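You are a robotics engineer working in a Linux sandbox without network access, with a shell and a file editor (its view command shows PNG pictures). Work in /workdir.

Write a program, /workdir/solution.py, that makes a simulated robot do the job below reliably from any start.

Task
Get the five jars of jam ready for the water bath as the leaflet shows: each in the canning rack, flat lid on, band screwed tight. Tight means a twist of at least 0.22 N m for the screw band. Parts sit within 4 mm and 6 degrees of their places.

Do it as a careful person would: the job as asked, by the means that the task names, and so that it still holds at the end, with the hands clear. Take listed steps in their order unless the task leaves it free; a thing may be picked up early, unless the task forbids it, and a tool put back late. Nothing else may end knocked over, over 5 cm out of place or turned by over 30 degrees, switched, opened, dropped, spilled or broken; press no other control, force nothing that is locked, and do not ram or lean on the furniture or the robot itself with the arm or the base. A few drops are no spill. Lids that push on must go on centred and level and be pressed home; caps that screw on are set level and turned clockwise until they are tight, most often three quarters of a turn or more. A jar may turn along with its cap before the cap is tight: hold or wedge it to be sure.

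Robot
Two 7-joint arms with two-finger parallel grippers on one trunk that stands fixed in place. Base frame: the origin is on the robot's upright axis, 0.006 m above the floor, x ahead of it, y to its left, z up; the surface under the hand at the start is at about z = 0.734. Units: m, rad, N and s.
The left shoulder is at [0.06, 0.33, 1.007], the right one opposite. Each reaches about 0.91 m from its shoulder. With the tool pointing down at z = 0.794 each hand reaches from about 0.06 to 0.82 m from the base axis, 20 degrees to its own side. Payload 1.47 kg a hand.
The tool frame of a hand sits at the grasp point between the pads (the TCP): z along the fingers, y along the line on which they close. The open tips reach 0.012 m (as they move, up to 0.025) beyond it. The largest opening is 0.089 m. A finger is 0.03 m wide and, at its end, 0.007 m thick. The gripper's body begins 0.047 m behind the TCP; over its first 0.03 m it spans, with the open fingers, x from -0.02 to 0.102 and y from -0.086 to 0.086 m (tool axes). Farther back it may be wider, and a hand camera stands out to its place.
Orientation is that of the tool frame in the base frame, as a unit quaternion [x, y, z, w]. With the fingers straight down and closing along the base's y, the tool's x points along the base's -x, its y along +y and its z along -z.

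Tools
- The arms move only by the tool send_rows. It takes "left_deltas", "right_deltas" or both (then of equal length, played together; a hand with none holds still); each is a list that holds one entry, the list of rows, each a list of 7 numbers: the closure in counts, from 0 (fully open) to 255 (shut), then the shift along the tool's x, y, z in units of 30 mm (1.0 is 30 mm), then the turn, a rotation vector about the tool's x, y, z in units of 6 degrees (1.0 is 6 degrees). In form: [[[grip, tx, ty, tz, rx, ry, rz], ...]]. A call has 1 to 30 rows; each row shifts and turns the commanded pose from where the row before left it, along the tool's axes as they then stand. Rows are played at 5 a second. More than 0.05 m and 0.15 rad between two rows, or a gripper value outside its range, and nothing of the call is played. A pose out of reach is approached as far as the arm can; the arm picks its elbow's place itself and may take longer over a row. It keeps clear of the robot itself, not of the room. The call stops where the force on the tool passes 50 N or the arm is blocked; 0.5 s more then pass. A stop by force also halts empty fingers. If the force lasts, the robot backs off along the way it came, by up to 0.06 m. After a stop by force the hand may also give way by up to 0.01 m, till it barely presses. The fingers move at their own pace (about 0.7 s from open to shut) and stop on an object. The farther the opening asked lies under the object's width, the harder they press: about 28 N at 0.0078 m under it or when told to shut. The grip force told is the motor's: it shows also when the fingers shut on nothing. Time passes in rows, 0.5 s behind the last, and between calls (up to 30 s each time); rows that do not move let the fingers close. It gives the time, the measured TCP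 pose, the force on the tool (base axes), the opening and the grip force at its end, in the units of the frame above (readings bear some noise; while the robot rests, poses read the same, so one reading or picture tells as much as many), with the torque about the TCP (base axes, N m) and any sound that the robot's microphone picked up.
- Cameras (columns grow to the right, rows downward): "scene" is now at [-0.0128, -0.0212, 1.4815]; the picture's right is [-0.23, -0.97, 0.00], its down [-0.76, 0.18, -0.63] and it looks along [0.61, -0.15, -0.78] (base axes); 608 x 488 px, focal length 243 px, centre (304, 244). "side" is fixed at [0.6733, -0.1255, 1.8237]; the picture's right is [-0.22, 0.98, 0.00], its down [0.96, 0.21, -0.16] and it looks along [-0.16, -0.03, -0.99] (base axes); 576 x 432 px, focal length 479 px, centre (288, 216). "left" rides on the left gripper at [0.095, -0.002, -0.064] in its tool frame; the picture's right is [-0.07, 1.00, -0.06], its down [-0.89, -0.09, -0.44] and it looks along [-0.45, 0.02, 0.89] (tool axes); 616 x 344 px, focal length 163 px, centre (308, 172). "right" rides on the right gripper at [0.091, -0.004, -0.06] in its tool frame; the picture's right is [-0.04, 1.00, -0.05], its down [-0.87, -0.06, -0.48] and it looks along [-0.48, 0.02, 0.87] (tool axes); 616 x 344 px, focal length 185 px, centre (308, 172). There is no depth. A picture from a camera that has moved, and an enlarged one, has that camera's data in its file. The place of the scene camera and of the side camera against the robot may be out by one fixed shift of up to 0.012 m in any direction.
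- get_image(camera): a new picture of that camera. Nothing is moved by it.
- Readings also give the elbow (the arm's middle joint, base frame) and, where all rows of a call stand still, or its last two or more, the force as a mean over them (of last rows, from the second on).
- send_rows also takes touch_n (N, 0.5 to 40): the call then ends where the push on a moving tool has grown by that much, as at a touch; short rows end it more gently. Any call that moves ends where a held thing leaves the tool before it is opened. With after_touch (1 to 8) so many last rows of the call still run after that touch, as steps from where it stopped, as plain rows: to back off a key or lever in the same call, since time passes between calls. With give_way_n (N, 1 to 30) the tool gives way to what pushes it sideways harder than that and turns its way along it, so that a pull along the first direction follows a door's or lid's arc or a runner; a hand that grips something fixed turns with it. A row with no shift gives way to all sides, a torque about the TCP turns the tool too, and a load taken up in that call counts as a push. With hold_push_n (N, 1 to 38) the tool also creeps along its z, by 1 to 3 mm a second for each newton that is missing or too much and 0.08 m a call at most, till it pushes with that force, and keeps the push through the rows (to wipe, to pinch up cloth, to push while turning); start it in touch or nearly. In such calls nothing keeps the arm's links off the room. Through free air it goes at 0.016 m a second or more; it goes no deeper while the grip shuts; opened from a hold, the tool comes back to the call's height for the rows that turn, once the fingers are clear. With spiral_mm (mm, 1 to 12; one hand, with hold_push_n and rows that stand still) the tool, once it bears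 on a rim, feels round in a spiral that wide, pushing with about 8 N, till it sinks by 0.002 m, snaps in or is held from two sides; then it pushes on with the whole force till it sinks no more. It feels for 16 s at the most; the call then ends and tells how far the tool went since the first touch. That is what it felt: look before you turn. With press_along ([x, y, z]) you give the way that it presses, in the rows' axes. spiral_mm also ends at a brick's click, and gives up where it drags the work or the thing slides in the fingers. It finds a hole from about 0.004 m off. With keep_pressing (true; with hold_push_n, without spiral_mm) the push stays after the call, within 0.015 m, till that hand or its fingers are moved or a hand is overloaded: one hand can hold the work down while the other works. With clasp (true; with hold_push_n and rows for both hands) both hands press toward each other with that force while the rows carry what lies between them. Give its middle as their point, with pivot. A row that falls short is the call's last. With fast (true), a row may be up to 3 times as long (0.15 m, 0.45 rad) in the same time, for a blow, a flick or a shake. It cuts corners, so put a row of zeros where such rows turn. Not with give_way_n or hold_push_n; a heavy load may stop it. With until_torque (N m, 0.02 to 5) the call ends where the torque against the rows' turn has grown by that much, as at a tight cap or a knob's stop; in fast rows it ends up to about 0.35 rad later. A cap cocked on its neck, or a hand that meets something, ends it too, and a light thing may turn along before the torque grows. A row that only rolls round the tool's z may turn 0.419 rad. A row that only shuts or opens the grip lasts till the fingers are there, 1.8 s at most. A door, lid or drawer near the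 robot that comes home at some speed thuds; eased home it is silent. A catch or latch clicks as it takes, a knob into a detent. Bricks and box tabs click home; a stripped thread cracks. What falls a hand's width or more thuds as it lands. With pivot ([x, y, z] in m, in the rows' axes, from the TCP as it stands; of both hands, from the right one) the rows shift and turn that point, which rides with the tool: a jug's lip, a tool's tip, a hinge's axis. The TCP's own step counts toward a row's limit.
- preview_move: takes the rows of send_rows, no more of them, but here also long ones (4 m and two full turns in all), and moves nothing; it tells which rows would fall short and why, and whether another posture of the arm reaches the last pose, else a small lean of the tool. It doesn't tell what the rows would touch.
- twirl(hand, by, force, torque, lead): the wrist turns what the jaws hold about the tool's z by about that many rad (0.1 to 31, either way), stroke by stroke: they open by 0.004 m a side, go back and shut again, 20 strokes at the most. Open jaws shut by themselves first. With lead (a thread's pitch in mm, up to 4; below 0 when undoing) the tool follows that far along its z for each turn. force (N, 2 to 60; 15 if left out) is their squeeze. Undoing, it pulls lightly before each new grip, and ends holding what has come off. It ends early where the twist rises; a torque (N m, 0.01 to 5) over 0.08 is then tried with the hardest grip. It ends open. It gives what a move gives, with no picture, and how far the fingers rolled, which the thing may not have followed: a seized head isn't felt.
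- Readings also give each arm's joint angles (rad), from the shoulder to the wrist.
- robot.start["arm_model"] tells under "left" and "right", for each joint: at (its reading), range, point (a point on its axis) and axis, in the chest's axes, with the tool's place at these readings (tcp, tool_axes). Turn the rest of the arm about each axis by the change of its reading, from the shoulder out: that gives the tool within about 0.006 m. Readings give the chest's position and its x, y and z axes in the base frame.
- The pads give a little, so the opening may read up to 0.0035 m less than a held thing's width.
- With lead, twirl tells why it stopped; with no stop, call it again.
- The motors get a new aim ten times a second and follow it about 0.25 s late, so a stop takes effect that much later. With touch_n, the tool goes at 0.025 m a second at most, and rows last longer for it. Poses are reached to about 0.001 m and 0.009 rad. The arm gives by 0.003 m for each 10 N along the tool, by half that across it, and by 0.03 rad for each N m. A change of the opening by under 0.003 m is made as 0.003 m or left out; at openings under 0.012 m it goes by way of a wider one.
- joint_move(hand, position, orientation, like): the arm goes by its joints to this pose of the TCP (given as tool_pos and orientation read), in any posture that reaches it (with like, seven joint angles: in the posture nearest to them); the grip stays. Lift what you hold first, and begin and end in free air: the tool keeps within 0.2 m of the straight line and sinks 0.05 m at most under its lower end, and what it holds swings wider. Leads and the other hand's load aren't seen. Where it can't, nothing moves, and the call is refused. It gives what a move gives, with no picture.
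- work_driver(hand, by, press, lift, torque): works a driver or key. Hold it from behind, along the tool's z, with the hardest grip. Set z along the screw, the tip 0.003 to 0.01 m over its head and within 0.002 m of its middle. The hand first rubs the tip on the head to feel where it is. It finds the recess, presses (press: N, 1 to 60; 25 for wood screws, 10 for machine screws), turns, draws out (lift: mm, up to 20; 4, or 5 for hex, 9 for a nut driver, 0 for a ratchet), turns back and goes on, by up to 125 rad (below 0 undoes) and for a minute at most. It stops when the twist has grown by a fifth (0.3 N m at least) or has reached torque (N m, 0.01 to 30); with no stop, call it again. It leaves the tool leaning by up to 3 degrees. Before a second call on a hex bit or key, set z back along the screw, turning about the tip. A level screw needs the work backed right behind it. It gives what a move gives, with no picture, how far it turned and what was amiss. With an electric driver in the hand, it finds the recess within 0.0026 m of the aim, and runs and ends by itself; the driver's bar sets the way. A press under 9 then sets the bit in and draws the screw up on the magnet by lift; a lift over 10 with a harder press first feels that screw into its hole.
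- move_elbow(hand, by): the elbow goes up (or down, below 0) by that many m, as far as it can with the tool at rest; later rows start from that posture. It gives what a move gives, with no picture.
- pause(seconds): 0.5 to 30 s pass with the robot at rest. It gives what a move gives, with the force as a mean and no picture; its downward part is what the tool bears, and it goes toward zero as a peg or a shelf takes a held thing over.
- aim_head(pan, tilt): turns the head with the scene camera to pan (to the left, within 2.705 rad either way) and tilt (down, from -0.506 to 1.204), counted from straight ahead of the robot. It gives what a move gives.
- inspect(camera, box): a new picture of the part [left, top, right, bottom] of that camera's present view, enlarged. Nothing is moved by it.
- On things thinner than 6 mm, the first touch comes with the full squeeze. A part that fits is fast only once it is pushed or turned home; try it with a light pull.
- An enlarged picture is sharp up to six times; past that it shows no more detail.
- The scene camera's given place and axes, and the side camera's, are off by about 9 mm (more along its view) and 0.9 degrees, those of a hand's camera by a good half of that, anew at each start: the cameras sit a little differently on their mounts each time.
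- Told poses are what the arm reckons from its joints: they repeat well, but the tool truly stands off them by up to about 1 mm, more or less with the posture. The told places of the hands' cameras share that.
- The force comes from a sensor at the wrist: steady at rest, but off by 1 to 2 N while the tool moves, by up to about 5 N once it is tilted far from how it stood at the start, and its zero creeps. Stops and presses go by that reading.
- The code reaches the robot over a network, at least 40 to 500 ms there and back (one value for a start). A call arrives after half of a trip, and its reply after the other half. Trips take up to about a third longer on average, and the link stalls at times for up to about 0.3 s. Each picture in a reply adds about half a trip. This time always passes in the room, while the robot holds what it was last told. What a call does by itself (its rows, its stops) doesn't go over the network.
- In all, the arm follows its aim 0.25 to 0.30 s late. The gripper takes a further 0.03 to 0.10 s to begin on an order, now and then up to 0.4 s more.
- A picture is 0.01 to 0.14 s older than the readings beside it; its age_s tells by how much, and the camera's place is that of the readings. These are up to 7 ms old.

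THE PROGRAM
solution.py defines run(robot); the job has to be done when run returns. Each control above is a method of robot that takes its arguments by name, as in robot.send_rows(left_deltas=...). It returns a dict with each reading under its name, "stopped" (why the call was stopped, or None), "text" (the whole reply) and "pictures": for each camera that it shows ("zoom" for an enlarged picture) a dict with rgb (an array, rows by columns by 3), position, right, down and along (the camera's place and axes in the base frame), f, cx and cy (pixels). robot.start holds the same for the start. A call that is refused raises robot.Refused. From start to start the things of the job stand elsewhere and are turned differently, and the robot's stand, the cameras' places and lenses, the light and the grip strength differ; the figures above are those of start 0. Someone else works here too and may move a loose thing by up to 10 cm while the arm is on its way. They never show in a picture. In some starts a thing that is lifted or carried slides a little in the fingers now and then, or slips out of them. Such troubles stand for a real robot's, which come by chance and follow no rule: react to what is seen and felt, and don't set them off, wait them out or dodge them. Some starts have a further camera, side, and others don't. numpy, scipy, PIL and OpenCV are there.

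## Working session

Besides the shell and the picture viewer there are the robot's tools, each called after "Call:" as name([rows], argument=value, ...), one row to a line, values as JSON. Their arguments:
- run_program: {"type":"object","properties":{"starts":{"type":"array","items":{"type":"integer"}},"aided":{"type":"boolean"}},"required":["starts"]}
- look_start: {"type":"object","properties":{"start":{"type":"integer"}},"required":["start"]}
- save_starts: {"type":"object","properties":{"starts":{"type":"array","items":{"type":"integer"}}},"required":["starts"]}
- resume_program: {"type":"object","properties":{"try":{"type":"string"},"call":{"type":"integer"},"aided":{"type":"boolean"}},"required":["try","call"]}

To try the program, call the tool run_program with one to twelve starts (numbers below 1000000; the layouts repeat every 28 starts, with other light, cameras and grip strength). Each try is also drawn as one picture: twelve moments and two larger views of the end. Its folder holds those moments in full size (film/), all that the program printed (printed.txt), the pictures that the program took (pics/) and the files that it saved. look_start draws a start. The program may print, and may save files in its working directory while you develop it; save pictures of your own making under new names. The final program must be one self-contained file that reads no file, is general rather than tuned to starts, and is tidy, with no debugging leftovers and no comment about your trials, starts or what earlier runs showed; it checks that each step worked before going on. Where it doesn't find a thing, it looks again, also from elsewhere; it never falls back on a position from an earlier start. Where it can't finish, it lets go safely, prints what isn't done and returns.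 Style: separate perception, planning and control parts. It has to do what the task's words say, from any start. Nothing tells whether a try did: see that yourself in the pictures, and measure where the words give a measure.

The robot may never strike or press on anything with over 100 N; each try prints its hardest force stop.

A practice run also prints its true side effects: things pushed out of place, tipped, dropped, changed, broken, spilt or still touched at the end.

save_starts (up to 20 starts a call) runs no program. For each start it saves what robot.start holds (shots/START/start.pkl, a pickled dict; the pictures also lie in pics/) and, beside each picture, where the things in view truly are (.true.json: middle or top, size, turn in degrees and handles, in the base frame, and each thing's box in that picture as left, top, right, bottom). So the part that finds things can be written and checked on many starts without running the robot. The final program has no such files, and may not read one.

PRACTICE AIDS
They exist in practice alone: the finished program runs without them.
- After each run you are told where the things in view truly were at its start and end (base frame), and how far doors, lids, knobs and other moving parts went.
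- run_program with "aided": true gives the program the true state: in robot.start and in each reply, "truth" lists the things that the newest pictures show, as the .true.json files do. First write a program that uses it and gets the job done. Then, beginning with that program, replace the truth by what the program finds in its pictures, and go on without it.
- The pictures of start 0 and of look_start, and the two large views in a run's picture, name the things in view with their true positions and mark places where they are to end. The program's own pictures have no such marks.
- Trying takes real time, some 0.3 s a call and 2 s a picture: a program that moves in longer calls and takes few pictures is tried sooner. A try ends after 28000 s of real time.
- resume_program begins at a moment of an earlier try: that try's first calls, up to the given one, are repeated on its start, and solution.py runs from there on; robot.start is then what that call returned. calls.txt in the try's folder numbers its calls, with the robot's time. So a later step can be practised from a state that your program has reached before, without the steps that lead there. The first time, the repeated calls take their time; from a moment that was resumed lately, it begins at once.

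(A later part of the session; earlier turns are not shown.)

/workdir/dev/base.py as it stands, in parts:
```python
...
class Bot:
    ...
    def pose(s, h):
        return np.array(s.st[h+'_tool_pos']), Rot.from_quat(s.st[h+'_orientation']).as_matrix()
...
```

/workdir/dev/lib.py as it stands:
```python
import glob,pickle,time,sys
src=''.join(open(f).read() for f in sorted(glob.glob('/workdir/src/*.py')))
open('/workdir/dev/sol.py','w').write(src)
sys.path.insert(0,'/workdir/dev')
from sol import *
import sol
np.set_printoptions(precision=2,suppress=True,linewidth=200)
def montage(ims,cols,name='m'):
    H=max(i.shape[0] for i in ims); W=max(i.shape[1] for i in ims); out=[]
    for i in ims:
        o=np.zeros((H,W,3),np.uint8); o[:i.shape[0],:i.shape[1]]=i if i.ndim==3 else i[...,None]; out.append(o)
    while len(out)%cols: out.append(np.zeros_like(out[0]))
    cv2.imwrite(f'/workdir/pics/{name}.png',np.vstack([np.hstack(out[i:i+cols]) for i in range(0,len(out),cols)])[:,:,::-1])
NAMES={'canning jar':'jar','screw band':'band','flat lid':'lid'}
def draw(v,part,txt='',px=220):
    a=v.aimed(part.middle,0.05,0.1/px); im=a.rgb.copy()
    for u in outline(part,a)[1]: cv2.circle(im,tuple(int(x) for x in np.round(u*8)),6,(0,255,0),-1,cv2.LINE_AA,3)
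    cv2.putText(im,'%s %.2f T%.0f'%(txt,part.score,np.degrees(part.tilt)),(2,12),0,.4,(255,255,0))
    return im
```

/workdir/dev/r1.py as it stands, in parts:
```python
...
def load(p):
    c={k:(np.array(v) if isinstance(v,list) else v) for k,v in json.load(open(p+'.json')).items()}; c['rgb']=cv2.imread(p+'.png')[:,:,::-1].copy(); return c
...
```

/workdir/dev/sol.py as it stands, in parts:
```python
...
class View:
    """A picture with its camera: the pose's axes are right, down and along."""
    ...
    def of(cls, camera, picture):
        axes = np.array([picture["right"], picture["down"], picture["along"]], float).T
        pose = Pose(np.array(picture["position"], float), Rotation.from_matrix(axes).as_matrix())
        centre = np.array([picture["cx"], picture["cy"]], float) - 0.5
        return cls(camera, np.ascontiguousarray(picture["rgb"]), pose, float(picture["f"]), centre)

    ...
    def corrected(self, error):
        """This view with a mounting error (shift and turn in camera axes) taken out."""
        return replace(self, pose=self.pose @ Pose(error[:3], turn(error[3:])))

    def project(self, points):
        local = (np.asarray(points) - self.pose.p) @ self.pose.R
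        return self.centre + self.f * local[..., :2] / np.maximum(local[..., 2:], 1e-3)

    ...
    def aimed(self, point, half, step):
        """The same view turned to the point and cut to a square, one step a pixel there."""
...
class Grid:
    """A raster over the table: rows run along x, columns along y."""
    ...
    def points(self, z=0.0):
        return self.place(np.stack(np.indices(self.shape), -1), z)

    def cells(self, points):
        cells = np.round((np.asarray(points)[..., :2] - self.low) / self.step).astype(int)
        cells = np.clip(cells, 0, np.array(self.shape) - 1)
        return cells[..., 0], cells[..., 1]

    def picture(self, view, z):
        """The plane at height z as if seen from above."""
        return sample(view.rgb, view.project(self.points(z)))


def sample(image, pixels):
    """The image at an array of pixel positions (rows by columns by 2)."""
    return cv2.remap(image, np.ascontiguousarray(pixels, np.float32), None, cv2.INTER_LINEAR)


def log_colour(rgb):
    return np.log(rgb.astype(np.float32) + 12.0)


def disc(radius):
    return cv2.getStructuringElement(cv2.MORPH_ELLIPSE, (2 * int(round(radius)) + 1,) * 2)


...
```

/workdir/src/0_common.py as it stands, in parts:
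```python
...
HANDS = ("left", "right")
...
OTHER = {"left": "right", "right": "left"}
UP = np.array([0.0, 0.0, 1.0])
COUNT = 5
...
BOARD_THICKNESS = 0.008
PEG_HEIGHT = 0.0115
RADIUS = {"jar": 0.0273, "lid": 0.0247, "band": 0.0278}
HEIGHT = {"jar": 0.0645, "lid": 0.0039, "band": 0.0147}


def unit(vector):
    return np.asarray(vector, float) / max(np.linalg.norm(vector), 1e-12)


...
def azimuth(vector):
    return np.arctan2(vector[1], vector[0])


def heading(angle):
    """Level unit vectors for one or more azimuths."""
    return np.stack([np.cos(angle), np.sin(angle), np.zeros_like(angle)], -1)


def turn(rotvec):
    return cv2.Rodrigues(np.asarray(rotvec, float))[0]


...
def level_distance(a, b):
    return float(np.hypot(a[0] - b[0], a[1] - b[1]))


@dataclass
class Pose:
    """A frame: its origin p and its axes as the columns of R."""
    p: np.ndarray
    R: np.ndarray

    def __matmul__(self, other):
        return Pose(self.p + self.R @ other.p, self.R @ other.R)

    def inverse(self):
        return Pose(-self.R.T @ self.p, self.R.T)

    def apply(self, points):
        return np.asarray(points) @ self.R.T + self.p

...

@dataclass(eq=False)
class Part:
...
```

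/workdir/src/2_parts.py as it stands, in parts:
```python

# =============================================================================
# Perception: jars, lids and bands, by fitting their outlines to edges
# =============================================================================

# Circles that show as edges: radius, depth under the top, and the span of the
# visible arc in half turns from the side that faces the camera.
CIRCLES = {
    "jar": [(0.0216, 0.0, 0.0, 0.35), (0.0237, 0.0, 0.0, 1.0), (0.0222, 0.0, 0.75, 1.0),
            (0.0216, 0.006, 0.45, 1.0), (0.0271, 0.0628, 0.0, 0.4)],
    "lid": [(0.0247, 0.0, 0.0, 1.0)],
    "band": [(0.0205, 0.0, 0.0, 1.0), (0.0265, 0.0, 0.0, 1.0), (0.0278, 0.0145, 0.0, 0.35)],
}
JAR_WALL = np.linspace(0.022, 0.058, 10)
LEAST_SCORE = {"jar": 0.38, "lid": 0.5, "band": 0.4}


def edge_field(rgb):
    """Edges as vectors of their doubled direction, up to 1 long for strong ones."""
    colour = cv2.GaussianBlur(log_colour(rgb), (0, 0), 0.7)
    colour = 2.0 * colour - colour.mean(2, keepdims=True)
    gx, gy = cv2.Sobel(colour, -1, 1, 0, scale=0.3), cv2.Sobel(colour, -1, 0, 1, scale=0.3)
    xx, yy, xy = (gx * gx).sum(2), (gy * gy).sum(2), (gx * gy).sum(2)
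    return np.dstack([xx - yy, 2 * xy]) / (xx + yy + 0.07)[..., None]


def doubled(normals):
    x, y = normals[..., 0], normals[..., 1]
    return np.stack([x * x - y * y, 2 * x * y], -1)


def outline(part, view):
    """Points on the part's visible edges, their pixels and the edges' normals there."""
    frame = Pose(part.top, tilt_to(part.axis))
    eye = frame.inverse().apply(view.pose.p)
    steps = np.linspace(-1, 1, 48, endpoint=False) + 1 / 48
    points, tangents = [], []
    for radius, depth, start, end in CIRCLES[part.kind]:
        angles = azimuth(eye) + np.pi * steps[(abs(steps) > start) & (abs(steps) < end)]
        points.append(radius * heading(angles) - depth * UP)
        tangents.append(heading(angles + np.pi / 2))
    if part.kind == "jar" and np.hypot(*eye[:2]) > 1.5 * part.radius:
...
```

```bash
cd /workdir && python - <<'E'
s=open('/workdir/src/2_parts.py').read()
s=s.replace('''(0.0216, 0.006, 0.45, 1.0), (0.0271, 0.0628, 0.0, 0.4)],''','''(0.0216, 0.006, 0.45, 1.0), (0.025, 0.006, 0.0, 0.35), (0.0253, 0.0193, 0.0, 0.25),
            (0.0271, 0.0628, 0.0, 0.4)],''')
s+='''

# =============================================================================
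# Perception: what else stands on the table
# =============================================================================

def find_leaflet(view, rack):
    """The leaflet by its white lower edge behind the rack, or None."""
    white = log_colour(view.rgb).min(2)
    origin = np.r_[rack.centre[:2], rack.table]
    distances, best = np.arange(0.10, 0.35, 0.002), (0.15, None, None)
    for angle in np.radians(np.arange(-40, 41)):
        lines = (origin + distances[:, None, None] * heading(angle)
                 + np.linspace(-0.15, 0.15, 31)[:, None] * heading(angle + np.pi / 2))
        shades = sample(white, view.project(lines))
        steps = np.percentile(shades[5:] - shades[:-5], 30, axis=1)
        at = steps.argmax()
        if steps[at] > best[0]:
            best = (steps[at], Leaflet(lines[at + 2, 15], angle, 0.0, 0.0), np.median(shades[at + 5]))
    step, leaflet, shade = best
    if leaflet is None:
        return None
    across = np.linspace(-0.4, 0.4, 161)
    sheet = np.dstack(np.broadcast_arrays(0.0, across, np.linspace(0.004, 0.09, 20)[:, None]))
    bright = np.percentile(sample(white, view.project(leaflet.frame.apply(sheet))), 85, axis=0) > shade - step / 2
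    runs, _ = ndimage.label(ndimage.binary_closing(bright | (abs(across) < 0.1), np.ones(9)))
    span = across[runs == runs[len(across) // 2]]
    return replace(leaflet, right=span.min(), left=span.max())


class Ground:
    """The height of the table top and of the wooden boards on it."""

    def __init__(self, view, rack):
        self.grid = Grid(rack.centre, np.array([0.45, 0.75]), 0.002)
        colour = log_colour(self.grid.picture(view, rack.table + BOARD_THICKNESS))
        warmth = cv2.medianBlur(colour[..., 0] - colour[..., 2], 3)
        near = np.abs(self.grid.points()[..., :2] - rack.centre[:2]) < [0.15, 0.5]
        wood = (warmth > np.mean(np.percentile(warmth[near.all(2)], [25, 75]))).astype(np.uint8)
        wood = cv2.morphologyEx(wood, cv2.MORPH_OPEN, disc(5))
        wood = cv2.dilate(ndimage.binary_fill_holes(wood).astype(np.uint8), disc(2))
        self.heights = rack.table + BOARD_THICKNESS * wood

    def height(self, points):
        return self.heights[self.grid.cells(points)]
'''
open('/workdir/src/2_parts.py','w').write(s)
s=open('/workdir/src/0_common.py').read()
s=s.replace('PEG_HEIGHT = 0.0115\n','PEG_HEIGHT = 0.0115\nLEAFLET_LEAN = 0.5\nLEAFLET_LENGTH = 0.35\n')
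s+='''

@dataclass
class Leaflet:
    """The leaflet: a point of its lower edge, the way it leans back, and its ends."""
    foot: np.ndarray
    yaw: float
    right: float
    left: float

    @property
    def frame(self):
        return Pose(self.foot, turn(UP * self.yaw) @ turn([0.0, LEAFLET_LEAN, 0.0]))
'''
open('/workdir/src/0_common.py','w').write(s)
E
python dev/t_fit.py; cat > dev/t_leaf.py <<'E'
from lib import *
cal=pickle.load(open('dev/cal.pkl','rb')); ims=[];gs=[]
for f,(rack,m) in list(cal.items())[1:]:
    L=pickle.load(open(f,'rb')); v=View.of('scene',L[0]['pic']).corrected(m['scene'])
    lf=find_leaflet(v,rack); print(level_distance(lf.foot,rack.centre)-0.1095*rack.scale,np.degrees(lf.yaw),lf.right,lf.left)
    a=v.aimed(lf.frame.apply([0,0,0.15]),0.3,0.001); im=a.rgb.copy()
    for ln,c in ((0.3,(255,0,0)),(0.45,(0,255,0)),(0.6,(0,0,255))):
        sol.LEAFLET_LEAN=ln
        cv2.polylines(im,[np.int32(a.project(lf.frame.apply([[0,lf.right,0],[0,lf.left,0],[0,lf.left,.3],[0,lf.right,.3]])))],True,c)
    sol.LEAFLET_LEAN=0.45
    ims.append(im)
    g=Ground(v,rack); im=g.grid.picture(v,rack.table+0.008).copy()
    im[cv2.morphologyEx((g.heights>rack.table+0.001).astype(np.uint8),cv2.MORPH_GRADIENT,np.ones((2,2)))>0]=(0,255,0); gs.append(im[::-1,::-1][60:400,50:700])
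montage(ims,3); montage(gs,3,'m2')
E
python dev/t_leaf.py
```

```text
jar 35 mean [ 0.09 -0.07  0.46  0.35  0.67  0.3 ] sd [0.83 0.39 0.48 0.24 0.05 0.02] minscore 0.5180770138019918
band 35 mean [ 0.17 -0.1  -0.21  0.4   0.85  0.2 ] sd [0.63 0.54 0.39 0.44 0.07 0.01] minscore 0.7075873896324731
lid 14 mean [ 0.38 -0.12  0.75  0.39  0.91  0.17] sd [0.38 0.48 0.51 0.23 0.02 0.01] minscore 0.8824795137471292
0.03524343023092974 -1.0 -0.23 0.18999999999999995
0.0689752934776514 3.0000000000000004 -0.21000000000000002 0.20999999999999996
0.044332304013697116 3.0000000000000004 -0.23500000000000001 0.17999999999999994
0.043230617712518765 2.0 -0.21000000000000002 0.20999999999999996
0.05779180578119894 6.000000000000001 -0.29000000000000004 0.19499999999999995
0.07404961297198744 2.0 -0.18500000000000003 0.22999999999999998
```

View /workdir/pics/m.png

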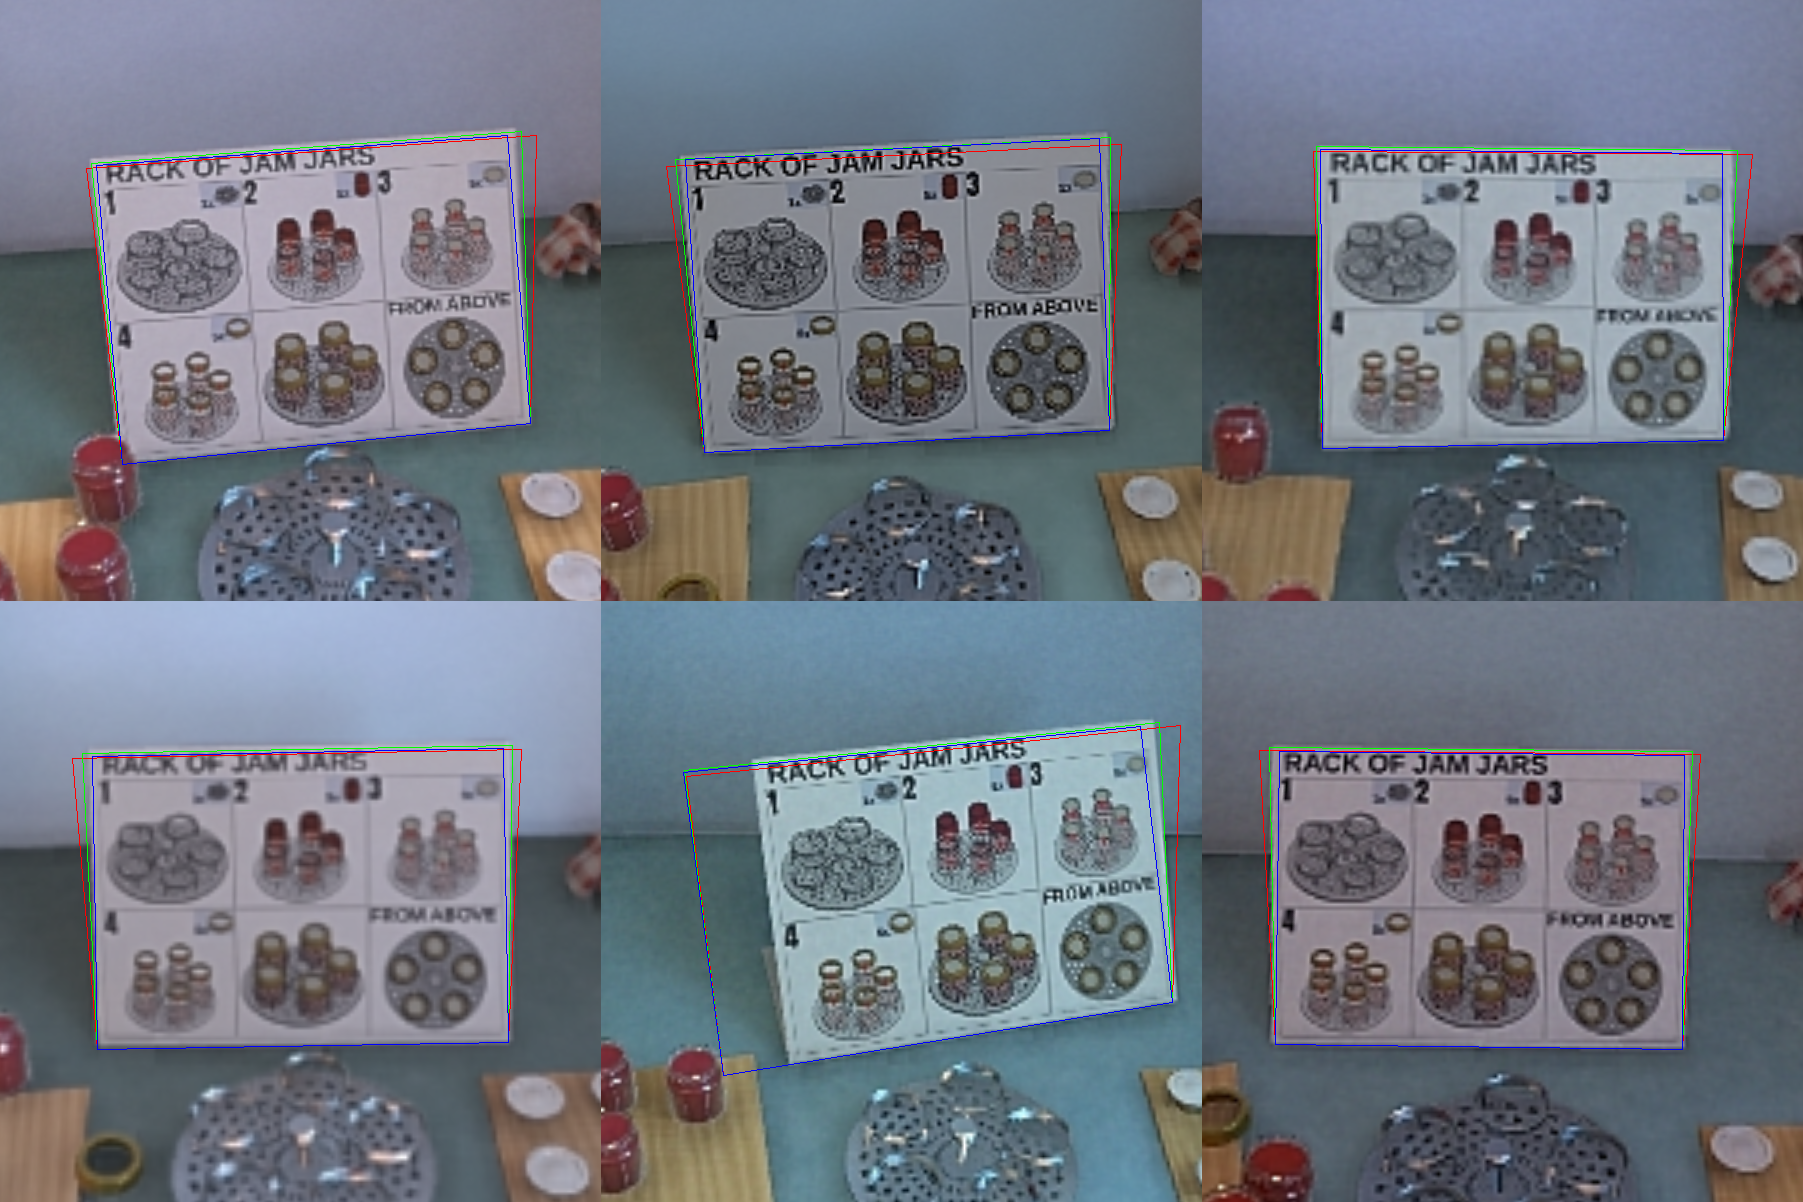

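View /workdir/pics/m2.png

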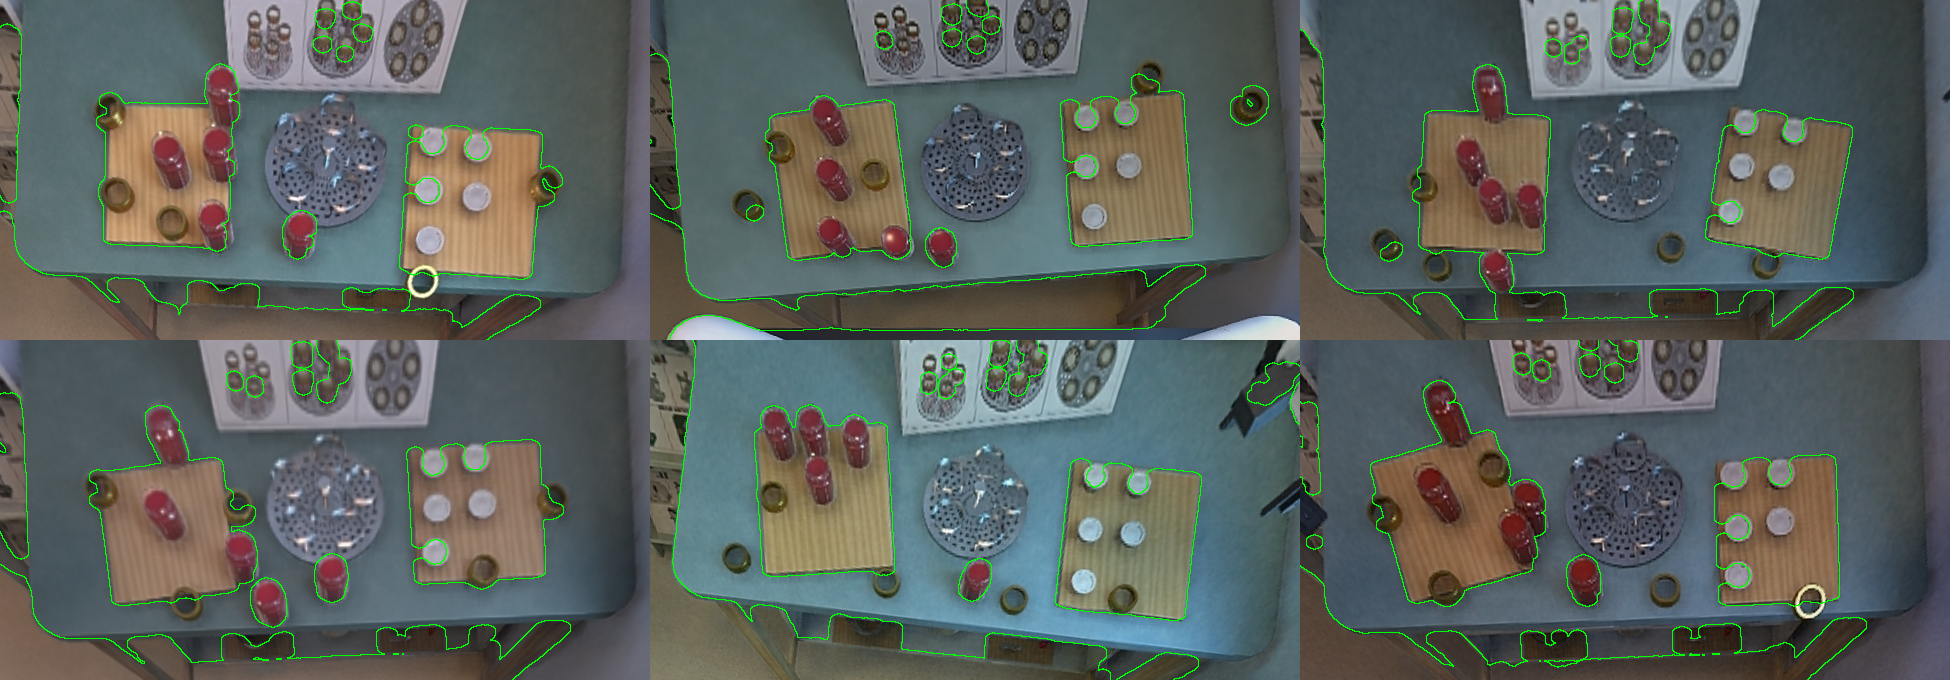

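```bash
cd /workdir && python - <<'E'
s=open('/workdir/src/2_parts.py').read()
a=s.index("    distances, best = np.arange(0.10"); b=s.index('class Ground')
s=s[:a]+'''    distances, contrast, leaflet = np.arange(0.10, 0.35, 0.002), 0.1, None
    for angle in np.radians(np.arange(-40, 41)):
        lines = (origin + distances[:, None, None] * heading(angle)
                 + np.linspace(-0.15, 0.15, 31)[:, None] * heading(angle + np.pi / 2))
        shades = sample(white, view.project(lines))
        steps = np.percentile(shades[5:] - shades[:-5], 30, axis=1)
        if steps.max() > contrast:
            contrast, leaflet = steps.max(), Leaflet(lines[steps.argmax() + 2, 15], angle, 0.0, 0.0)
    if leaflet is None:
        return None
    across = np.linspace(-0.35, 0.35, 141)
    sheet = np.dstack(np.broadcast_arrays(0.0, across, np.linspace(0.005, 0.12, 24)[:, None]))
    shades = sample(white, view.project(leaflet.frame.apply(sheet)))
    steps, across = np.median(shades[:, 2:] - shades[:, :-2], axis=0), across[1:-1]
    right = across[np.where(across < -0.14, steps, -np.inf).argmax()]
    left = across[np.where(across > 0.14, steps, np.inf).argmin()]
    return replace(leaflet, right=min(right, left - LEAFLET_SIZE[0]), left=max(left, right + LEAFLET_SIZE[0]))


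'''+s[b:]
s=s.replace('cv2.MORPH_OPEN, disc(5))','cv2.MORPH_OPEN, disc(7))')
open('/workdir/src/2_parts.py','w').write(s)
s=open('/workdir/src/0_common.py').read()
s=s.replace('LEAFLET_LENGTH = 0.35\n','LEAFLET_SIZE = (0.42, 0.31)\n')
a=s.index('def turn('); b=s.index('@dataclass(eq=False)')
s=s[:a]+'''def turn(vectors):
    """Rotation matrices for one or more rotation vectors."""
    vectors = np.asarray(vectors, float)
    if vectors.ndim == 1:
        return cv2.Rodrigues(vectors)[0]
    return Rotation.from_rotvec(vectors.reshape(-1, 3)).as_matrix().reshape(*vectors.shape, 3)


def rotvec(matrices):
    return Rotation.from_matrix(matrices.reshape(-1, 3, 3)).as_rotvec().reshape(matrices.shape[:-1])


def about(axis, angles):
    return turn(np.multiply.outer(angles, axis))


def tilt_to(axis):
    """The shortest rotation that takes the vertical to the axis."""
    normal = np.array([-axis[1], axis[0], 0.0])
    angle = np.arctan2(np.linalg.norm(normal), axis[2])
    return turn(unit(normal if normal.any() else X) * angle)


def level_distance(a, b):
    return float(np.hypot(a[0] - b[0], a[1] - b[1]))


@dataclass
class Pose:
    """A frame, or an array of frames: the origin p, and the axes as the columns of R."""
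    p: np.ndarray
    R: np.ndarray

    def __post_init__(self):
        shape = np.broadcast_shapes(np.shape(self.p), self.R.shape[:-1])
        self.p, self.R = np.broadcast_to(self.p, shape), np.broadcast_to(self.R, shape + (3,))

    def __getitem__(self, index):
        return Pose(self.p[index], self.R[index])

    def __len__(self):
        return len(self.p)

    def __matmul__(self, other):
        return Pose(self.p + (self.R @ other.p[..., None])[..., 0], self.R @ other.R)

    @classmethod
    def join(cls, poses):
        return cls(np.vstack([pose.p for pose in poses]), np.vstack([pose.R.reshape(-1, 3, 3) for pose in poses]))

    def inverse(self):
        back = self.R.swapaxes(-1, -2)
        return Pose(-(back @ self.p[..., None])[..., 0], back)

    def apply(self, points):
        origin = self.p if self.p.ndim == 1 or np.ndim(points) == 1 else self.p[..., None, :]
        return np.asarray(points) @ self.R.swapaxes(-1, -2) + origin

    def shifted(self, shift):
        return Pose(self.p + shift, self.R)

    def swung(self, centre, angles):
        """This frame turned about the vertical through the centre."""
        return Pose(centre, about(UP, angles)) @ self.shifted(-centre)


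'''+s[b:]
s=s.replace('UP = np.array([0.0, 0.0, 1.0])','X, Y, UP = np.eye(3)')
open('/workdir/src/0_common.py','w').write(s)
E
cat > src/3_model.py <<'E'


# =============================================================================
# Planning: what the arms can reach and what is in their way
# =============================================================================

class Kinematics:
    """One arm's geometry. Joint angles come as rows of seven, one row for each pose."""

    def __init__(self, model, chest):
        self.zero = np.array(model["at"])
        self.low, self.high = np.array(model["range"]).T
        self.points = chest.apply(model["point"])
        self.axes = np.array([chest.R @ unit(axis) for axis in model["axis"]])
        self.tool = chest @ Pose(np.array(model["tcp"]), turn(rotvec(np.array(model["tool_axes"]).T)))
        self.shoulder = self.points[0]

    def forward(self, angles):
        """The tool's poses, and a point on and the direction of each joint's axis."""
        link, points, axes = Pose(np.zeros((len(angles), 3)), np.eye(3)), [], []
        for point, axis, change in zip(self.points, self.axes, (angles - self.zero).T):
            points.append(link.apply(point))
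            axes.append(link.R @ axis)
            R = about(axis, change)
            link = link @ Pose(point - R @ point, R)
        return link @ self.tool, np.stack(points, 1), np.stack(axes, 1)

    def follow(self, angles, goals, rounds):
        """The joint angles nearest to the given ones for the goals, and by how much they miss."""
        for _ in range(rounds):
            tool, points, axes = self.forward(angles)
            miss = np.c_[goals.p - tool.p, 0.2 * rotvec(goals.R @ tool.R.swapaxes(1, 2))]
            rates = np.concatenate([np.cross(axes, tool.p[:, None] - points), 0.2 * axes], 2)
            change = (rates @ np.linalg.solve(rates.swapaxes(1, 2) @ rates + 1e-4 * np.eye(6), miss[..., None]))[..., 0]
            angles = angles + change / np.maximum(1.0, np.abs(change).max(1, keepdims=True) / 0.5)
        return angles, np.linalg.norm(miss, axis=1)
E
cat > dev/t.py <<'E'
from lib import *
L=pickle.load(open('runs/013_start31/log.pkl','rb')); st=L[-1]['st']
chest=Pose(np.array(st['chest position']),np.array(st['chest axes']).T)
for h in HANDS:
    K=Kinematics(st['arm_model'][h],chest); print(h,K.axes.round(2).tolist(),K.zero,K.low,K.high)
    q=None
    for l in L[:-1]:
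        if l['cam']!=h: continue
        s=l['st']; a=np.array([s[h+'_joint angles']]); t,pts,_=K.forward(a)
        R=Rotation.from_quat(s[h+'_orientation']).as_matrix()
        print(a[0],np.array(s[h+'_tool_pos']),'elbow',np.array(s[h+'_elbow']),'wrist',pts[0,4],(t.p[0]-s[h+'_tool_pos'])*1000,np.linalg.norm(rotvec(t.R[0]@R.T)).round(4))
E
python dev/t.py; python dev/t_leaf.py
```

```text
left [[0.0, 0.0, -1.0], [0.77, 0.64, 0.0], [0.15, -0.18, -0.97], [0.45, 0.89, -0.1], [-0.81, 0.45, 0.38], [0.49, 0.87, -0.0], [0.0, -0.0, 1.0]] [ 0.87 -0.24 -0.41  2.18 -0.1   1.18 -2.63] [-3.05 -2.02 -3.05 -0.05 -3.05 -1.66 -3.05] [3.05 2.06 3.05 3.16 3.05 3.11 3.05]
[ 0.63  0.75 -0.28  1.11  0.38  1.61 -2.6 ] [0.57 0.02 0.92] elbow [0.26 0.2  1.19] wrist [0.58 0.06 1.17] [ 0.06 -0.4   0.11] 0.0011
[ 0.88  0.8  -0.48  1.12  0.32  1.64 -1.68] [0.53 0.   0.9 ] elbow [0.23 0.16 1.18] wrist [ 0.54 -0.01  1.15] [-0.18 -0.24 -0.18] 0.0016
[ 1.41  0.37 -0.83  2.    0.55  0.49 -0.38] [ 0.56 -0.02  0.93] elbow [0.12 0.2  1.27] wrist [0.4  0.05 1.12] [-0.02  0.02 -0.68] 0.001
[ 1.14  0.97 -0.97  1.09  0.62  1.74  1.18] [ 0.53 -0.    0.9 ] elbow [0.21 0.11 1.15] wrist [ 0.52 -0.04  1.15] [-0.55 -0.79 -0.4 ] 0.0015
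[ 1.1   1.02 -1.03  1.17  0.92  1.56  1.96] [ 0.58 -0.02  0.86] elbow [0.22 0.12 1.14] wrist [0.55 0.   1.12] [-0.28 -0.25 -0.59] 0.002
[ 1.46  0.54 -1.27  2.09  0.63  0.98  0.48] [0.53 0.19 0.86] elbow [0.13 0.17 1.25] wrist [0.45 0.18 1.11] [ 0.18  0.07 -0.29] 0.0013
[ 0.68  1.09 -1.    1.03  0.86  1.4   1.31] [0.73 0.2  0.86] elbow [0.3  0.19 1.12] wrist [0.65 0.19 1.11] [0.32 0.25 0.24] 0.0015
[ 1.11  0.71 -1.14  1.82  0.73  1.11  0.57] [0.6  0.23 0.86] elbow [0.2  0.16 1.22] wrist [0.53 0.21 1.11] [ 0.22 -0.14 -0.23] 0.0016
[ 2.15  0.83 -1.82  2.48  0.9   1.13  1.54] [0.4  0.18 0.87] elbow [-0.01  0.13  1.22] wrist [0.32 0.16 1.11] [ 0.5  -0.43  0.39] 0.0021
[ 1.58  0.69 -1.32  2.01  0.78  1.08  1.06] [0.52 0.12 0.87] elbow [0.11 0.13 1.22] wrist [0.44 0.11 1.11] [1.   0.48 0.35] 0.0014
[ 1.31 -0.35 -1.49  2.37 -0.46  0.85 -1.98] [0.47 0.42 0.86] elbow [0.09 0.44 1.28] wrist [0.39 0.43 1.11] [ 0.2  -0.21 -0.05] 0.0019
[ 0.93 -0.31 -0.88  2.57 -0.34  0.81 -0.7 ] [0.42 0.31 0.86] elbow [0.06 0.4  1.3 ] wrist [0.35 0.33 1.11] [ 0.37 -0.32  0.15] 0.0035
[ 0.83  0.43 -0.93  1.98  0.43  0.94 -1.18] [0.58 0.34 0.87] elbow [0.19 0.25 1.26] wrist [0.51 0.31 1.11] [-0.38  0.22 -0.35] 0.0028
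right [[0.0, 0.0, 1.0], [-0.86, 0.5, 0.0], [-0.22, -0.39, 0.89], [-0.63, 0.76, 0.17], [0.75, 0.65, -0.11], [-0.66, 0.75, -0.0], [0.0, 0.0, -1.0]] [ 1.04 -0.46 -0.38  2.12 -0.17  1.45 -2.43] [-3.05 -2.02 -3.05 -0.05 -3.05 -1.66 -3.05] [3.05 2.06 3.05 3.16 3.05 3.11 3.05]
[ 0.61  0.8  -0.56  1.12  0.55  1.65 -2.69] [ 0.61 -0.11  0.91] elbow [ 0.27 -0.21  1.18] wrist [ 0.62 -0.15  1.17] [ 0.16 -0.39  0.39] 0.0006
[ 0.82  0.88 -0.73  1.09  0.49  1.71 -1.76] [ 0.58 -0.09  0.9 ] elbow [ 0.26 -0.17  1.16] wrist [ 0.59 -0.07  1.16] [ 0.69 -0.36  1.1 ] 0.0029
[ 1.84  0.32 -1.41  2.25  0.67  0.46 -0.47] [ 0.55 -0.1   0.93] elbow [ 0.08 -0.22  1.28] wrist [ 0.38 -0.14  1.12] [-0.07  0.17 -0.17] 0.0016
[ 1.01  1.04 -1.13  1.09  0.75  1.79  1.12] [ 0.58 -0.08  0.9 ] elbow [ 0.24 -0.13  1.14] wrist [ 0.58 -0.04  1.15] [0.02 1.02 0.36] 0.003
[ 0.96  1.09 -1.16  1.17  1.03  1.62  1.92] [ 0.63 -0.08  0.86] elbow [ 0.25 -0.14  1.12] wrist [ 0.6  -0.09  1.12] [-0.16  0.07 -0.6 ] 0.0017
[ 0.77  1.06 -1.22  1.36  0.99  1.38  0.97] [ 0.69 -0.31  0.86] elbow [ 0.28 -0.18  1.13] wrist [ 0.62 -0.27  1.11] [0.38 0.27 0.25] 0.0009
[ 1.    0.83 -1.33  1.89  0.88  1.19  0.27] [ 0.58 -0.37  0.87] elbow [ 0.22 -0.17  1.2 ] wrist [ 0.53 -0.33  1.11] [-0.04  0.2   0.1 ] 0.001
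[ 1.47  0.96 -1.59  2.15  1.04  1.27  1.31] [ 0.52 -0.27  0.87] elbow [ 0.14 -0.1   1.18] wrist [ 0.45 -0.23  1.11] [ 0.65 -0.65  0.57] 0.0012
[ 1.68  0.88 -1.83  2.49  0.94  1.17  0.71] [ 0.42 -0.35  0.87] elbow [ 0.09 -0.11  1.2 ] wrist [ 0.37 -0.3   1.11] [-0.27  0.08 -0.3 ] 0.0019
[ 1.87  0.79 -1.61  2.26  0.9   1.13  0.36] [ 0.46 -0.16  0.86] elbow [ 0.05 -0.12  1.22] wrist [ 0.38 -0.14  1.11] [0.89 0.05 0.49] 0.0008
0.03524343023092974 -1.0 -0.22999999999999998 0.19500000000000006
0.0689752934776514 3.0000000000000004 -0.20999999999999996 0.21000000000000008
0.044332304013697116 3.0000000000000004 -0.24 0.18000000000000005
0.043230617712518765 2.0 -0.20999999999999996 0.21000000000000008
0.05779180578119894 6.000000000000001 -0.29 0.28500000000000003
0.07404961297198744 2.0 -0.185 0.23500000000000001
```

```bash
cd /workdir && python - <<'E'
s=open('/workdir/src/2_parts.py').read()
a=s.index("    across = np.linspace(-0.35"); b=s.index('class Ground')
s=s[:a]+'''    across, width = np.linspace(-0.42, 0.42, 169), round(LEAFLET_SIZE[0] / 0.005)
    sheet = np.dstack(np.broadcast_arrays(0.0, across, np.linspace(0.005, 0.12, 24)[:, None]))
    steps = np.median(np.gradient(sample(white, view.project(leaflet.apply(sheet))), axis=1), axis=0)
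    right = ndimage.uniform_filter1d(steps[:-width] - steps[width:], 3).argmax()
    return leaflet.shifted(leaflet.R[:, 1] * across[right + width // 2])


'''+s[b:]
s=s.replace('''            contrast, leaflet = steps.max(), Leaflet(lines[steps.argmax() + 2, 15], angle, 0.0, 0.0)''','''            contrast = steps.max()
            leaflet = Pose(lines[steps.argmax() + 2, 15], about(UP, angle) @ about(Y, LEAFLET_LEAN))''')
s=s.replace('"""The leaflet by its white lower edge behind the rack, or None."""','"""The leaflet\'s frame, at the middle of its white lower edge behind the rack, or None."""')
open('/workdir/src/2_parts.py','w').write(s)
s=open('/workdir/src/0_common.py').read()
s=s[:s.index('\n\n@dataclass\nclass Leaflet')]
open('/workdir/src/0_common.py','w').write(s)
E
cat > dev/t_leaf.py <<'E'
from lib import *
cal=pickle.load(open('dev/cal.pkl','rb')); ims=[];gs=[]
for f,(rack,m) in list(cal.items()):
    L=pickle.load(open(f,'rb')); v=View.of('scene',L[0]['pic']).corrected(m['scene'])
    lf=find_leaflet(v,rack); print((lf.p-rack.centre)*1000,np.degrees(azimuth(lf.R[:,0])))
ims=[]
for f in ['runs/011_start1/log.pkl']:
    L=pickle.load(open(f,'rb'))
    print([(i,l['cam']) for i,l in enumerate(L)][:12])
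    ims=[L[i]['pic']['rgb'] for i in (1,4,3,6,8,12)]
montage(ims,3)
E
python dev/t_leaf.py; ls runs/011_start1 runs/011_start1/film; cat runs/011_start1/printed.txt | cut -c1-330 | head -50
```

```text
[199.63 -24.27  -7.01] 6.0
[155.63 -22.72  -7.72] -1.0
[177.76   9.32  -6.97] 3.0000000000000004
[153.36 -22.    -6.88] 3.0000000000000004
[159.9    5.58  -7.46] 1.9999999999999996
[169.47 -62.63  -6.66] 6.0
[193.01  31.76  -7.67] 1.9999999999999996
[(0, 'right'), (1, 'scene'), (2, 'right'), (3, 'left'), (4, 'scene'), (5, 'right'), (6, 'left'), (7, 'right'), (8, 'right'), (9, 'right'), (10, 'right'), (11, 'right')]
runs/011_start1:
calls.txt
film
film.png
log.pkl
pics
printed.txt
solution.py

runs/011_start1/film:
00_121s.png
01_128s.png
02_128s.png
03_135s.png
04_144s.png
05_152s.png
06_152s.png
07_163s.png
08_172s.png
09_182s.png
10_182s.png
11_186s.png
    [('band', [0.537, -0.004, 0.813], -144.0, 0), ('lid', [0.536, -0.004, 0.816], 170.0, 0), ('jar', [0.537, -0.004, 0.785], -129.0, 0), ('rack', [0.592, 0.037, 0.772], -89.0, 0)] L [-0.2, -0.3, 0.1] [0.04, -0.02, 0.0]
r n=1 {} real 2.2 t 140.0 [0.5372, -0.0043, 0.8254] F [-0.4, 0.3, 0.2] T [-0.05, -0.05, -0.02] o 0.0659 0.0 q7 2.538  
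r n=8 {} real 1.4 t 142.3 [0.538, -0.0049, 0.8246] F [0.0, 0.4, 0.5] T [-0.06, 0.02, -0.02] o 0.0659 0.1 q7 1.611  
r n=1 {} real 2.6 t 144.0 [0.5381, -0.0053, 0.8251] F [-1.8, -1.7, 2.7] T [-0.12, 0.0, -0.01] o 0.0544 27.9 q7 1.609  
l n=12 {} real 7.6 t 147.9 [0.48, 0.1542, 0.942] F [-0.2, -0.3, -0.1] T [0.02, -0.03, 0.0] o 0.0104 0.0 q7 -0.812  
l n=10 {} real 5.7 t 150.6 [0.4901, 0.1227, 0.9019] F [0.1, 0.2, -0.7] T [-0.17, -0.03, 0.02] o 0.0104 0.1 q7 -2.69  
[1.906, -0.442, -1.812, 2.508, 1.63, 0.773, -2.69]
l n=4 {} real 3.1 t 152.2 [0.5116, 0.0678, 0.8493] F [0.2, 0.3, -1.0] T [-0.2, -0.04, 0.0] o 0.0104 0.1 q7 -2.932  
    [('band', [0.537, -0.004, 0.813], -145.0, 0), ('lid', [0.537, -0.004, 0.816], 169.0, 0), ('jar', [0.537, -0.004, 0.785], -130.0, 0), ('rack', [0.592, 0.037, 0.772], -89.0, 0)] L [0.2, 0.3, -1.0] [-0.2, -0.04, 0.0]
l n=13 {'touch_n': 4} real 6.8 t 156.6 [0.5307, 0.011, 0.8479] F [0.0, 0.1, -0.9] T [-0.18, -0.04, 0.05] o 0.0104 0.0 q7 -2.993  
    [('band', [0.537, -0.004, 0.813], -145.0, 0), ('lid', [0.537, -0.004, 0.816], 169.0, 0), ('jar', [0.537, -0.004, 0.785], -130.0, 0), ('rack', [0.592, 0.037, 0.772], -89.0, 0)] L [0.0, 0.1, -0.9] [-0.18, -0.04, 0.05]
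l n=8 {'touch_n': 4} real 5.2 t 159.8 [0.5312, 0.011, 0.8394] F [0.1, 0.2, 0.0] T [-0.2, -0.04, 0.01] o 0.0104 0.0 q7 -3.026 STOP:stopped in row 7 (left hand): the force on the tool changed by as much as was asked 
    [('band', [0.537, -0.004, 0.813], -145.0, 0), ('lid', [0.536, -0.004, 0.816], 169.0, 0), ('jar', [0.537, -0.004, 0.785], -130.0, 0), ('rack', [0.592, 0.037, 0.772], -89.0, 0)] L [0.1, 0.2, 0.0] [-0.2, -0.04, 0.01]
l n=10 {'hold_push_n': 30, 'press_along': [-0.9659258262890683, 0.0, 0.25881904510252074], 'keep_pressing': True} real 7.2 t 162.8 [0.5323, 0.0093, 0.8379] F [-5.7, 7.7, 29.5] T [-0.66, -0.05, -0.04] o 0.0104 0.0 q7 -3.053  
: [0.806, 0.534, -0.25, 1.754, 0.173, 0.873, 1.604]
right_elbow: [0.2031, -0.199, 1.233]
left joints allow a turn about the tool's z of: [0.0, -6.283]
chest position: [-0.0008, 0.0001, 1.007]
chest axes: [[1.0, 0.0, 0.0006], [0.0, 1.0, -0.0001], [-0.0006, 0.0001, 1.0]]
head pan, tilt: [0.012, 0.946]
    [('band', [0.538, -0.006, 0.812], -145.0, 0), ('lid', [0.537, -0.006, 0.816], 169.0, 0), ('jar', [0.538, -0.006, 0.785], -130.0, 0), ('rack', [0.592, 0.037, 0.772], -89.0, 0)] L [-5.7, 7.7, 29.5] [-0.66, -0.05, -0.04]
r n=4 {} real 4.5 t 164.7 [0.5387, -0.0071, 0.8249] F [2.4, -2.6, 0.4] T [-0.04, 0.0, 0.13] o 0.0544 28.0 q7 1.637  
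    [('band', [0.538, -0.006, 0.812], -147.0, 0), ('lid', [0.537, -0.006, 0.816], 169.0, 0), ('jar', [0.538, -0.006, 0.785], -130.0, 0), ('rack', [0.592, 0.037, 0.772], -89.0, 0)] L [-5.4, 7.1, 30.1] [-0.63, -0.04, -0.11]
r n=4 {} real 4.1 t 166.6 [0.5387, -0.0071, 0.8249] F [2.3, -2.9, 0.4] T [-0.02, 0.0, 0.19] o 0.0544 27.4 q7 1.676  
    [('band', [0.538, -0.006, 0.812], -149.0, 0), ('lid', [0.537, -0.006, 0.816], 168.0, 0), ('jar', [0.538, -0.006, 0.785], -131.0, 0), ('rack', [0.592, 0.037, 0.772], -89.0, 0)] L [-5.3, 6.7, 29.6] [-0.68, -0.06, -0.1]
r n=4 {} real 4.4 t 168.5 [0.5388, -0.0072, 0.8249] F [1.6, -2.6, 0.2] T [-0.03, -0.22, 0.18] o 0.0544 27.4 q7 1.717  
    [('band', [0.538, -0.006, 0.812], -152.0, 0), ('lid', [0.538, -0.006, 0.816], 166.0, 0), ('jar', [0.538, -0.006, 0.785], -133.0, 0), ('rack', [0.592, 0.037, 0.772], -89.0, 0)] L [-4.8, 5.7, 29.1] [-0.68, -0.07, -0.08]
r n=4 {} real 4.3 t 170.3 [0.5388, -0.0072, 0.8249] F [1.7, -2.2, 0.3] T [-0.03, -0.22, 0.21] o 0.0544 27.5 q7 1.751  
    [('band', [0.538, -0.006, 0.812], -154.0, 0), ('lid', [0.538, -0.006, 0.816], 164.0, 0), ('jar', [0.538, -0.006, 0.785], -135.0, 0), ('rack', [0.592, 0.037, 0.772], -89.0, 0)] L [-4.2, 5.3, 28.9] [-0.68, -0.06, -0.13]
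r n=4 {} real 4.0 t 172.3 [0.5387, -0.0074, 0.8249] F [1.7, -2.6, 0.4] T [-0.06, -0.07, 0.22] o 0.0544 27.4 q7 1.796  
    [('band', [0.538, -0.006, 0.812], -156.0, 0), ('lid', [0.538, -0.006, 0.816], 162.0, 0), ('jar', [0.538, -0.006, 0.785], -137.0, 0), ('rack', [0.592, 0.037, 0.772], -89.0, 0)] L [-4.0, 4.5, 28.4] [-0.7, -0.08, -0.14]
r n=4 {} real 3.9 t 174.2 [0.5386, -0.0074, 0.8249] F [1.9, -2.5, 0.3] T [-0.08, -0.06, 0.21] o 0.0544 27.6 q7 1.838  
    [('band', [0.538, -0.006, 0.812], -159.0, 0), ('lid', [0.538, -0.006, 0.816], 160.0, 0), ('jar', [0.538, -0.006, 0.785], -140.0, 0), ('rack', [0.592, 0.037, 0.772], -89.0, 0)] L [-4.3, 4.1, 28.4] [-0.67, -0.07, -0.09]
r n=4 {} real 4.1 t 176.2 [0.5385, -0.0073, 0.8248] F [2.0, -2.1, 0.5] T [-0.14, -0.05, 0.23] o 0.0544 27.3 q7 1.873  
    [('band', [0.538, -0.006, 0.812], -161.0, 0), ('lid', [0.538, -0.006, 0.816], 157.0, 0), ('jar', [0.538, -0.006, 0.785], -142.0, 0), ('rack', [0.593, 0.037, 0.772], -89.0, 0)] L [-4.3, 4.3, 28.2] [-0.71, -0.08, -0.12]
r n=4 {} real 4.3 t 178.0 [0.5385, -0.0069, 0.8248] F [-0.3, -2.7, 0.1] T [-0.09, -0.13, 0.24] o 0.0544 27.8 q7 1.913  
    [('band', [0.538, -0.006, 0.812], -163.0, 0), ('lid', [0.538, -0.006, 0.816], 155.0, 0), ('jar', [0.538, -0.006, 0.785], -144.0, 0), ('rack', [0.593, 0.037, 0.772], -89.0, 0)] L [-4.4, 4.4, 28.2] [-0.72, -0.08, -0.11]
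r n=4 {} real 4.3 t 179.9 [0.5385, -0.0067, 0.8248] F [0.1, -2.7, 0.4] T [-0.02, -0.26, 0.2] o 0.0544 27.1 q7 1.95  
    [('band', [0.538, -0.006, 0.812], -166.0, 0), ('lid', [0.538, -0.006, 0.816], 153.0, 0), ('jar', [0.538, -0.006, 0.785], -146.0, 0), ('rack', [0.593, 0.037, 0.772], -89.0, 0)] L [-4.4, 4.4, 28.4] [-0.7, -0.06, -0.11]
r n=4 {} real 4.4 t 181.8 [0.5384, -0.0066, 0.8248] F [1.0, -1.6, 0.2] T [-0.05, -0.05, 0.22] o 0.0544 27.2 q7 1.986  
    [('band', [0.538, -0.006, 0.812], -168.0, 0), ('lid', [0.538, -0.005, 0.816], 151.0, 0), ('jar', [0.538, -0.005, 0.785], -148.0, 0), ('rack', [0.593, 0.037, 0.772], -89.0, 0)] L [-4.3, 4.3, 28.6] [-0.67, -0.05, -0.13]
r n=4 {} real 4.4 t 183.7 [0.5383, -0.0062, 0.8249] F [0.9, -1.7, 0.1] T [-0.03, -0.09, 0.2] o 0.0544 27.0 q7 2.025  
    [('band', [0.538, -0.005, 0.812], -170.0, 0), ('lid', [0.538, -0.005, 0.816], 149.0, 0), ('jar', [0.538, -0.005, 0.785], -151.0, 0), ('rack', [0.593, 0.037, 0.772], -89.0, 0)] L [-4.3, 4.2, 28.7] [-0.65, -0.05, -0.13]
r n=4 {} real 4.4 t 185.6 [0.5383, -0.0063, 0.8249] F [0.8, -2.6, 0.2] T [0.02, -0.05, 0.36] o 0.0544 27.8 q7 2.065  
    [('band', [0.538, -0.005, 0.812], -173.0, 0), ('lid', [0.538, -0.005, 0.816], 146.0, 0), ('jar', [0.538, -0.005, 0.785], -153.0, 0), ('rack', [0.593, 0.037, 0.772], -89.0, 0)] L [-4.1, 4.8, 29.8] [-0.8, 0.01, -0.25]
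```

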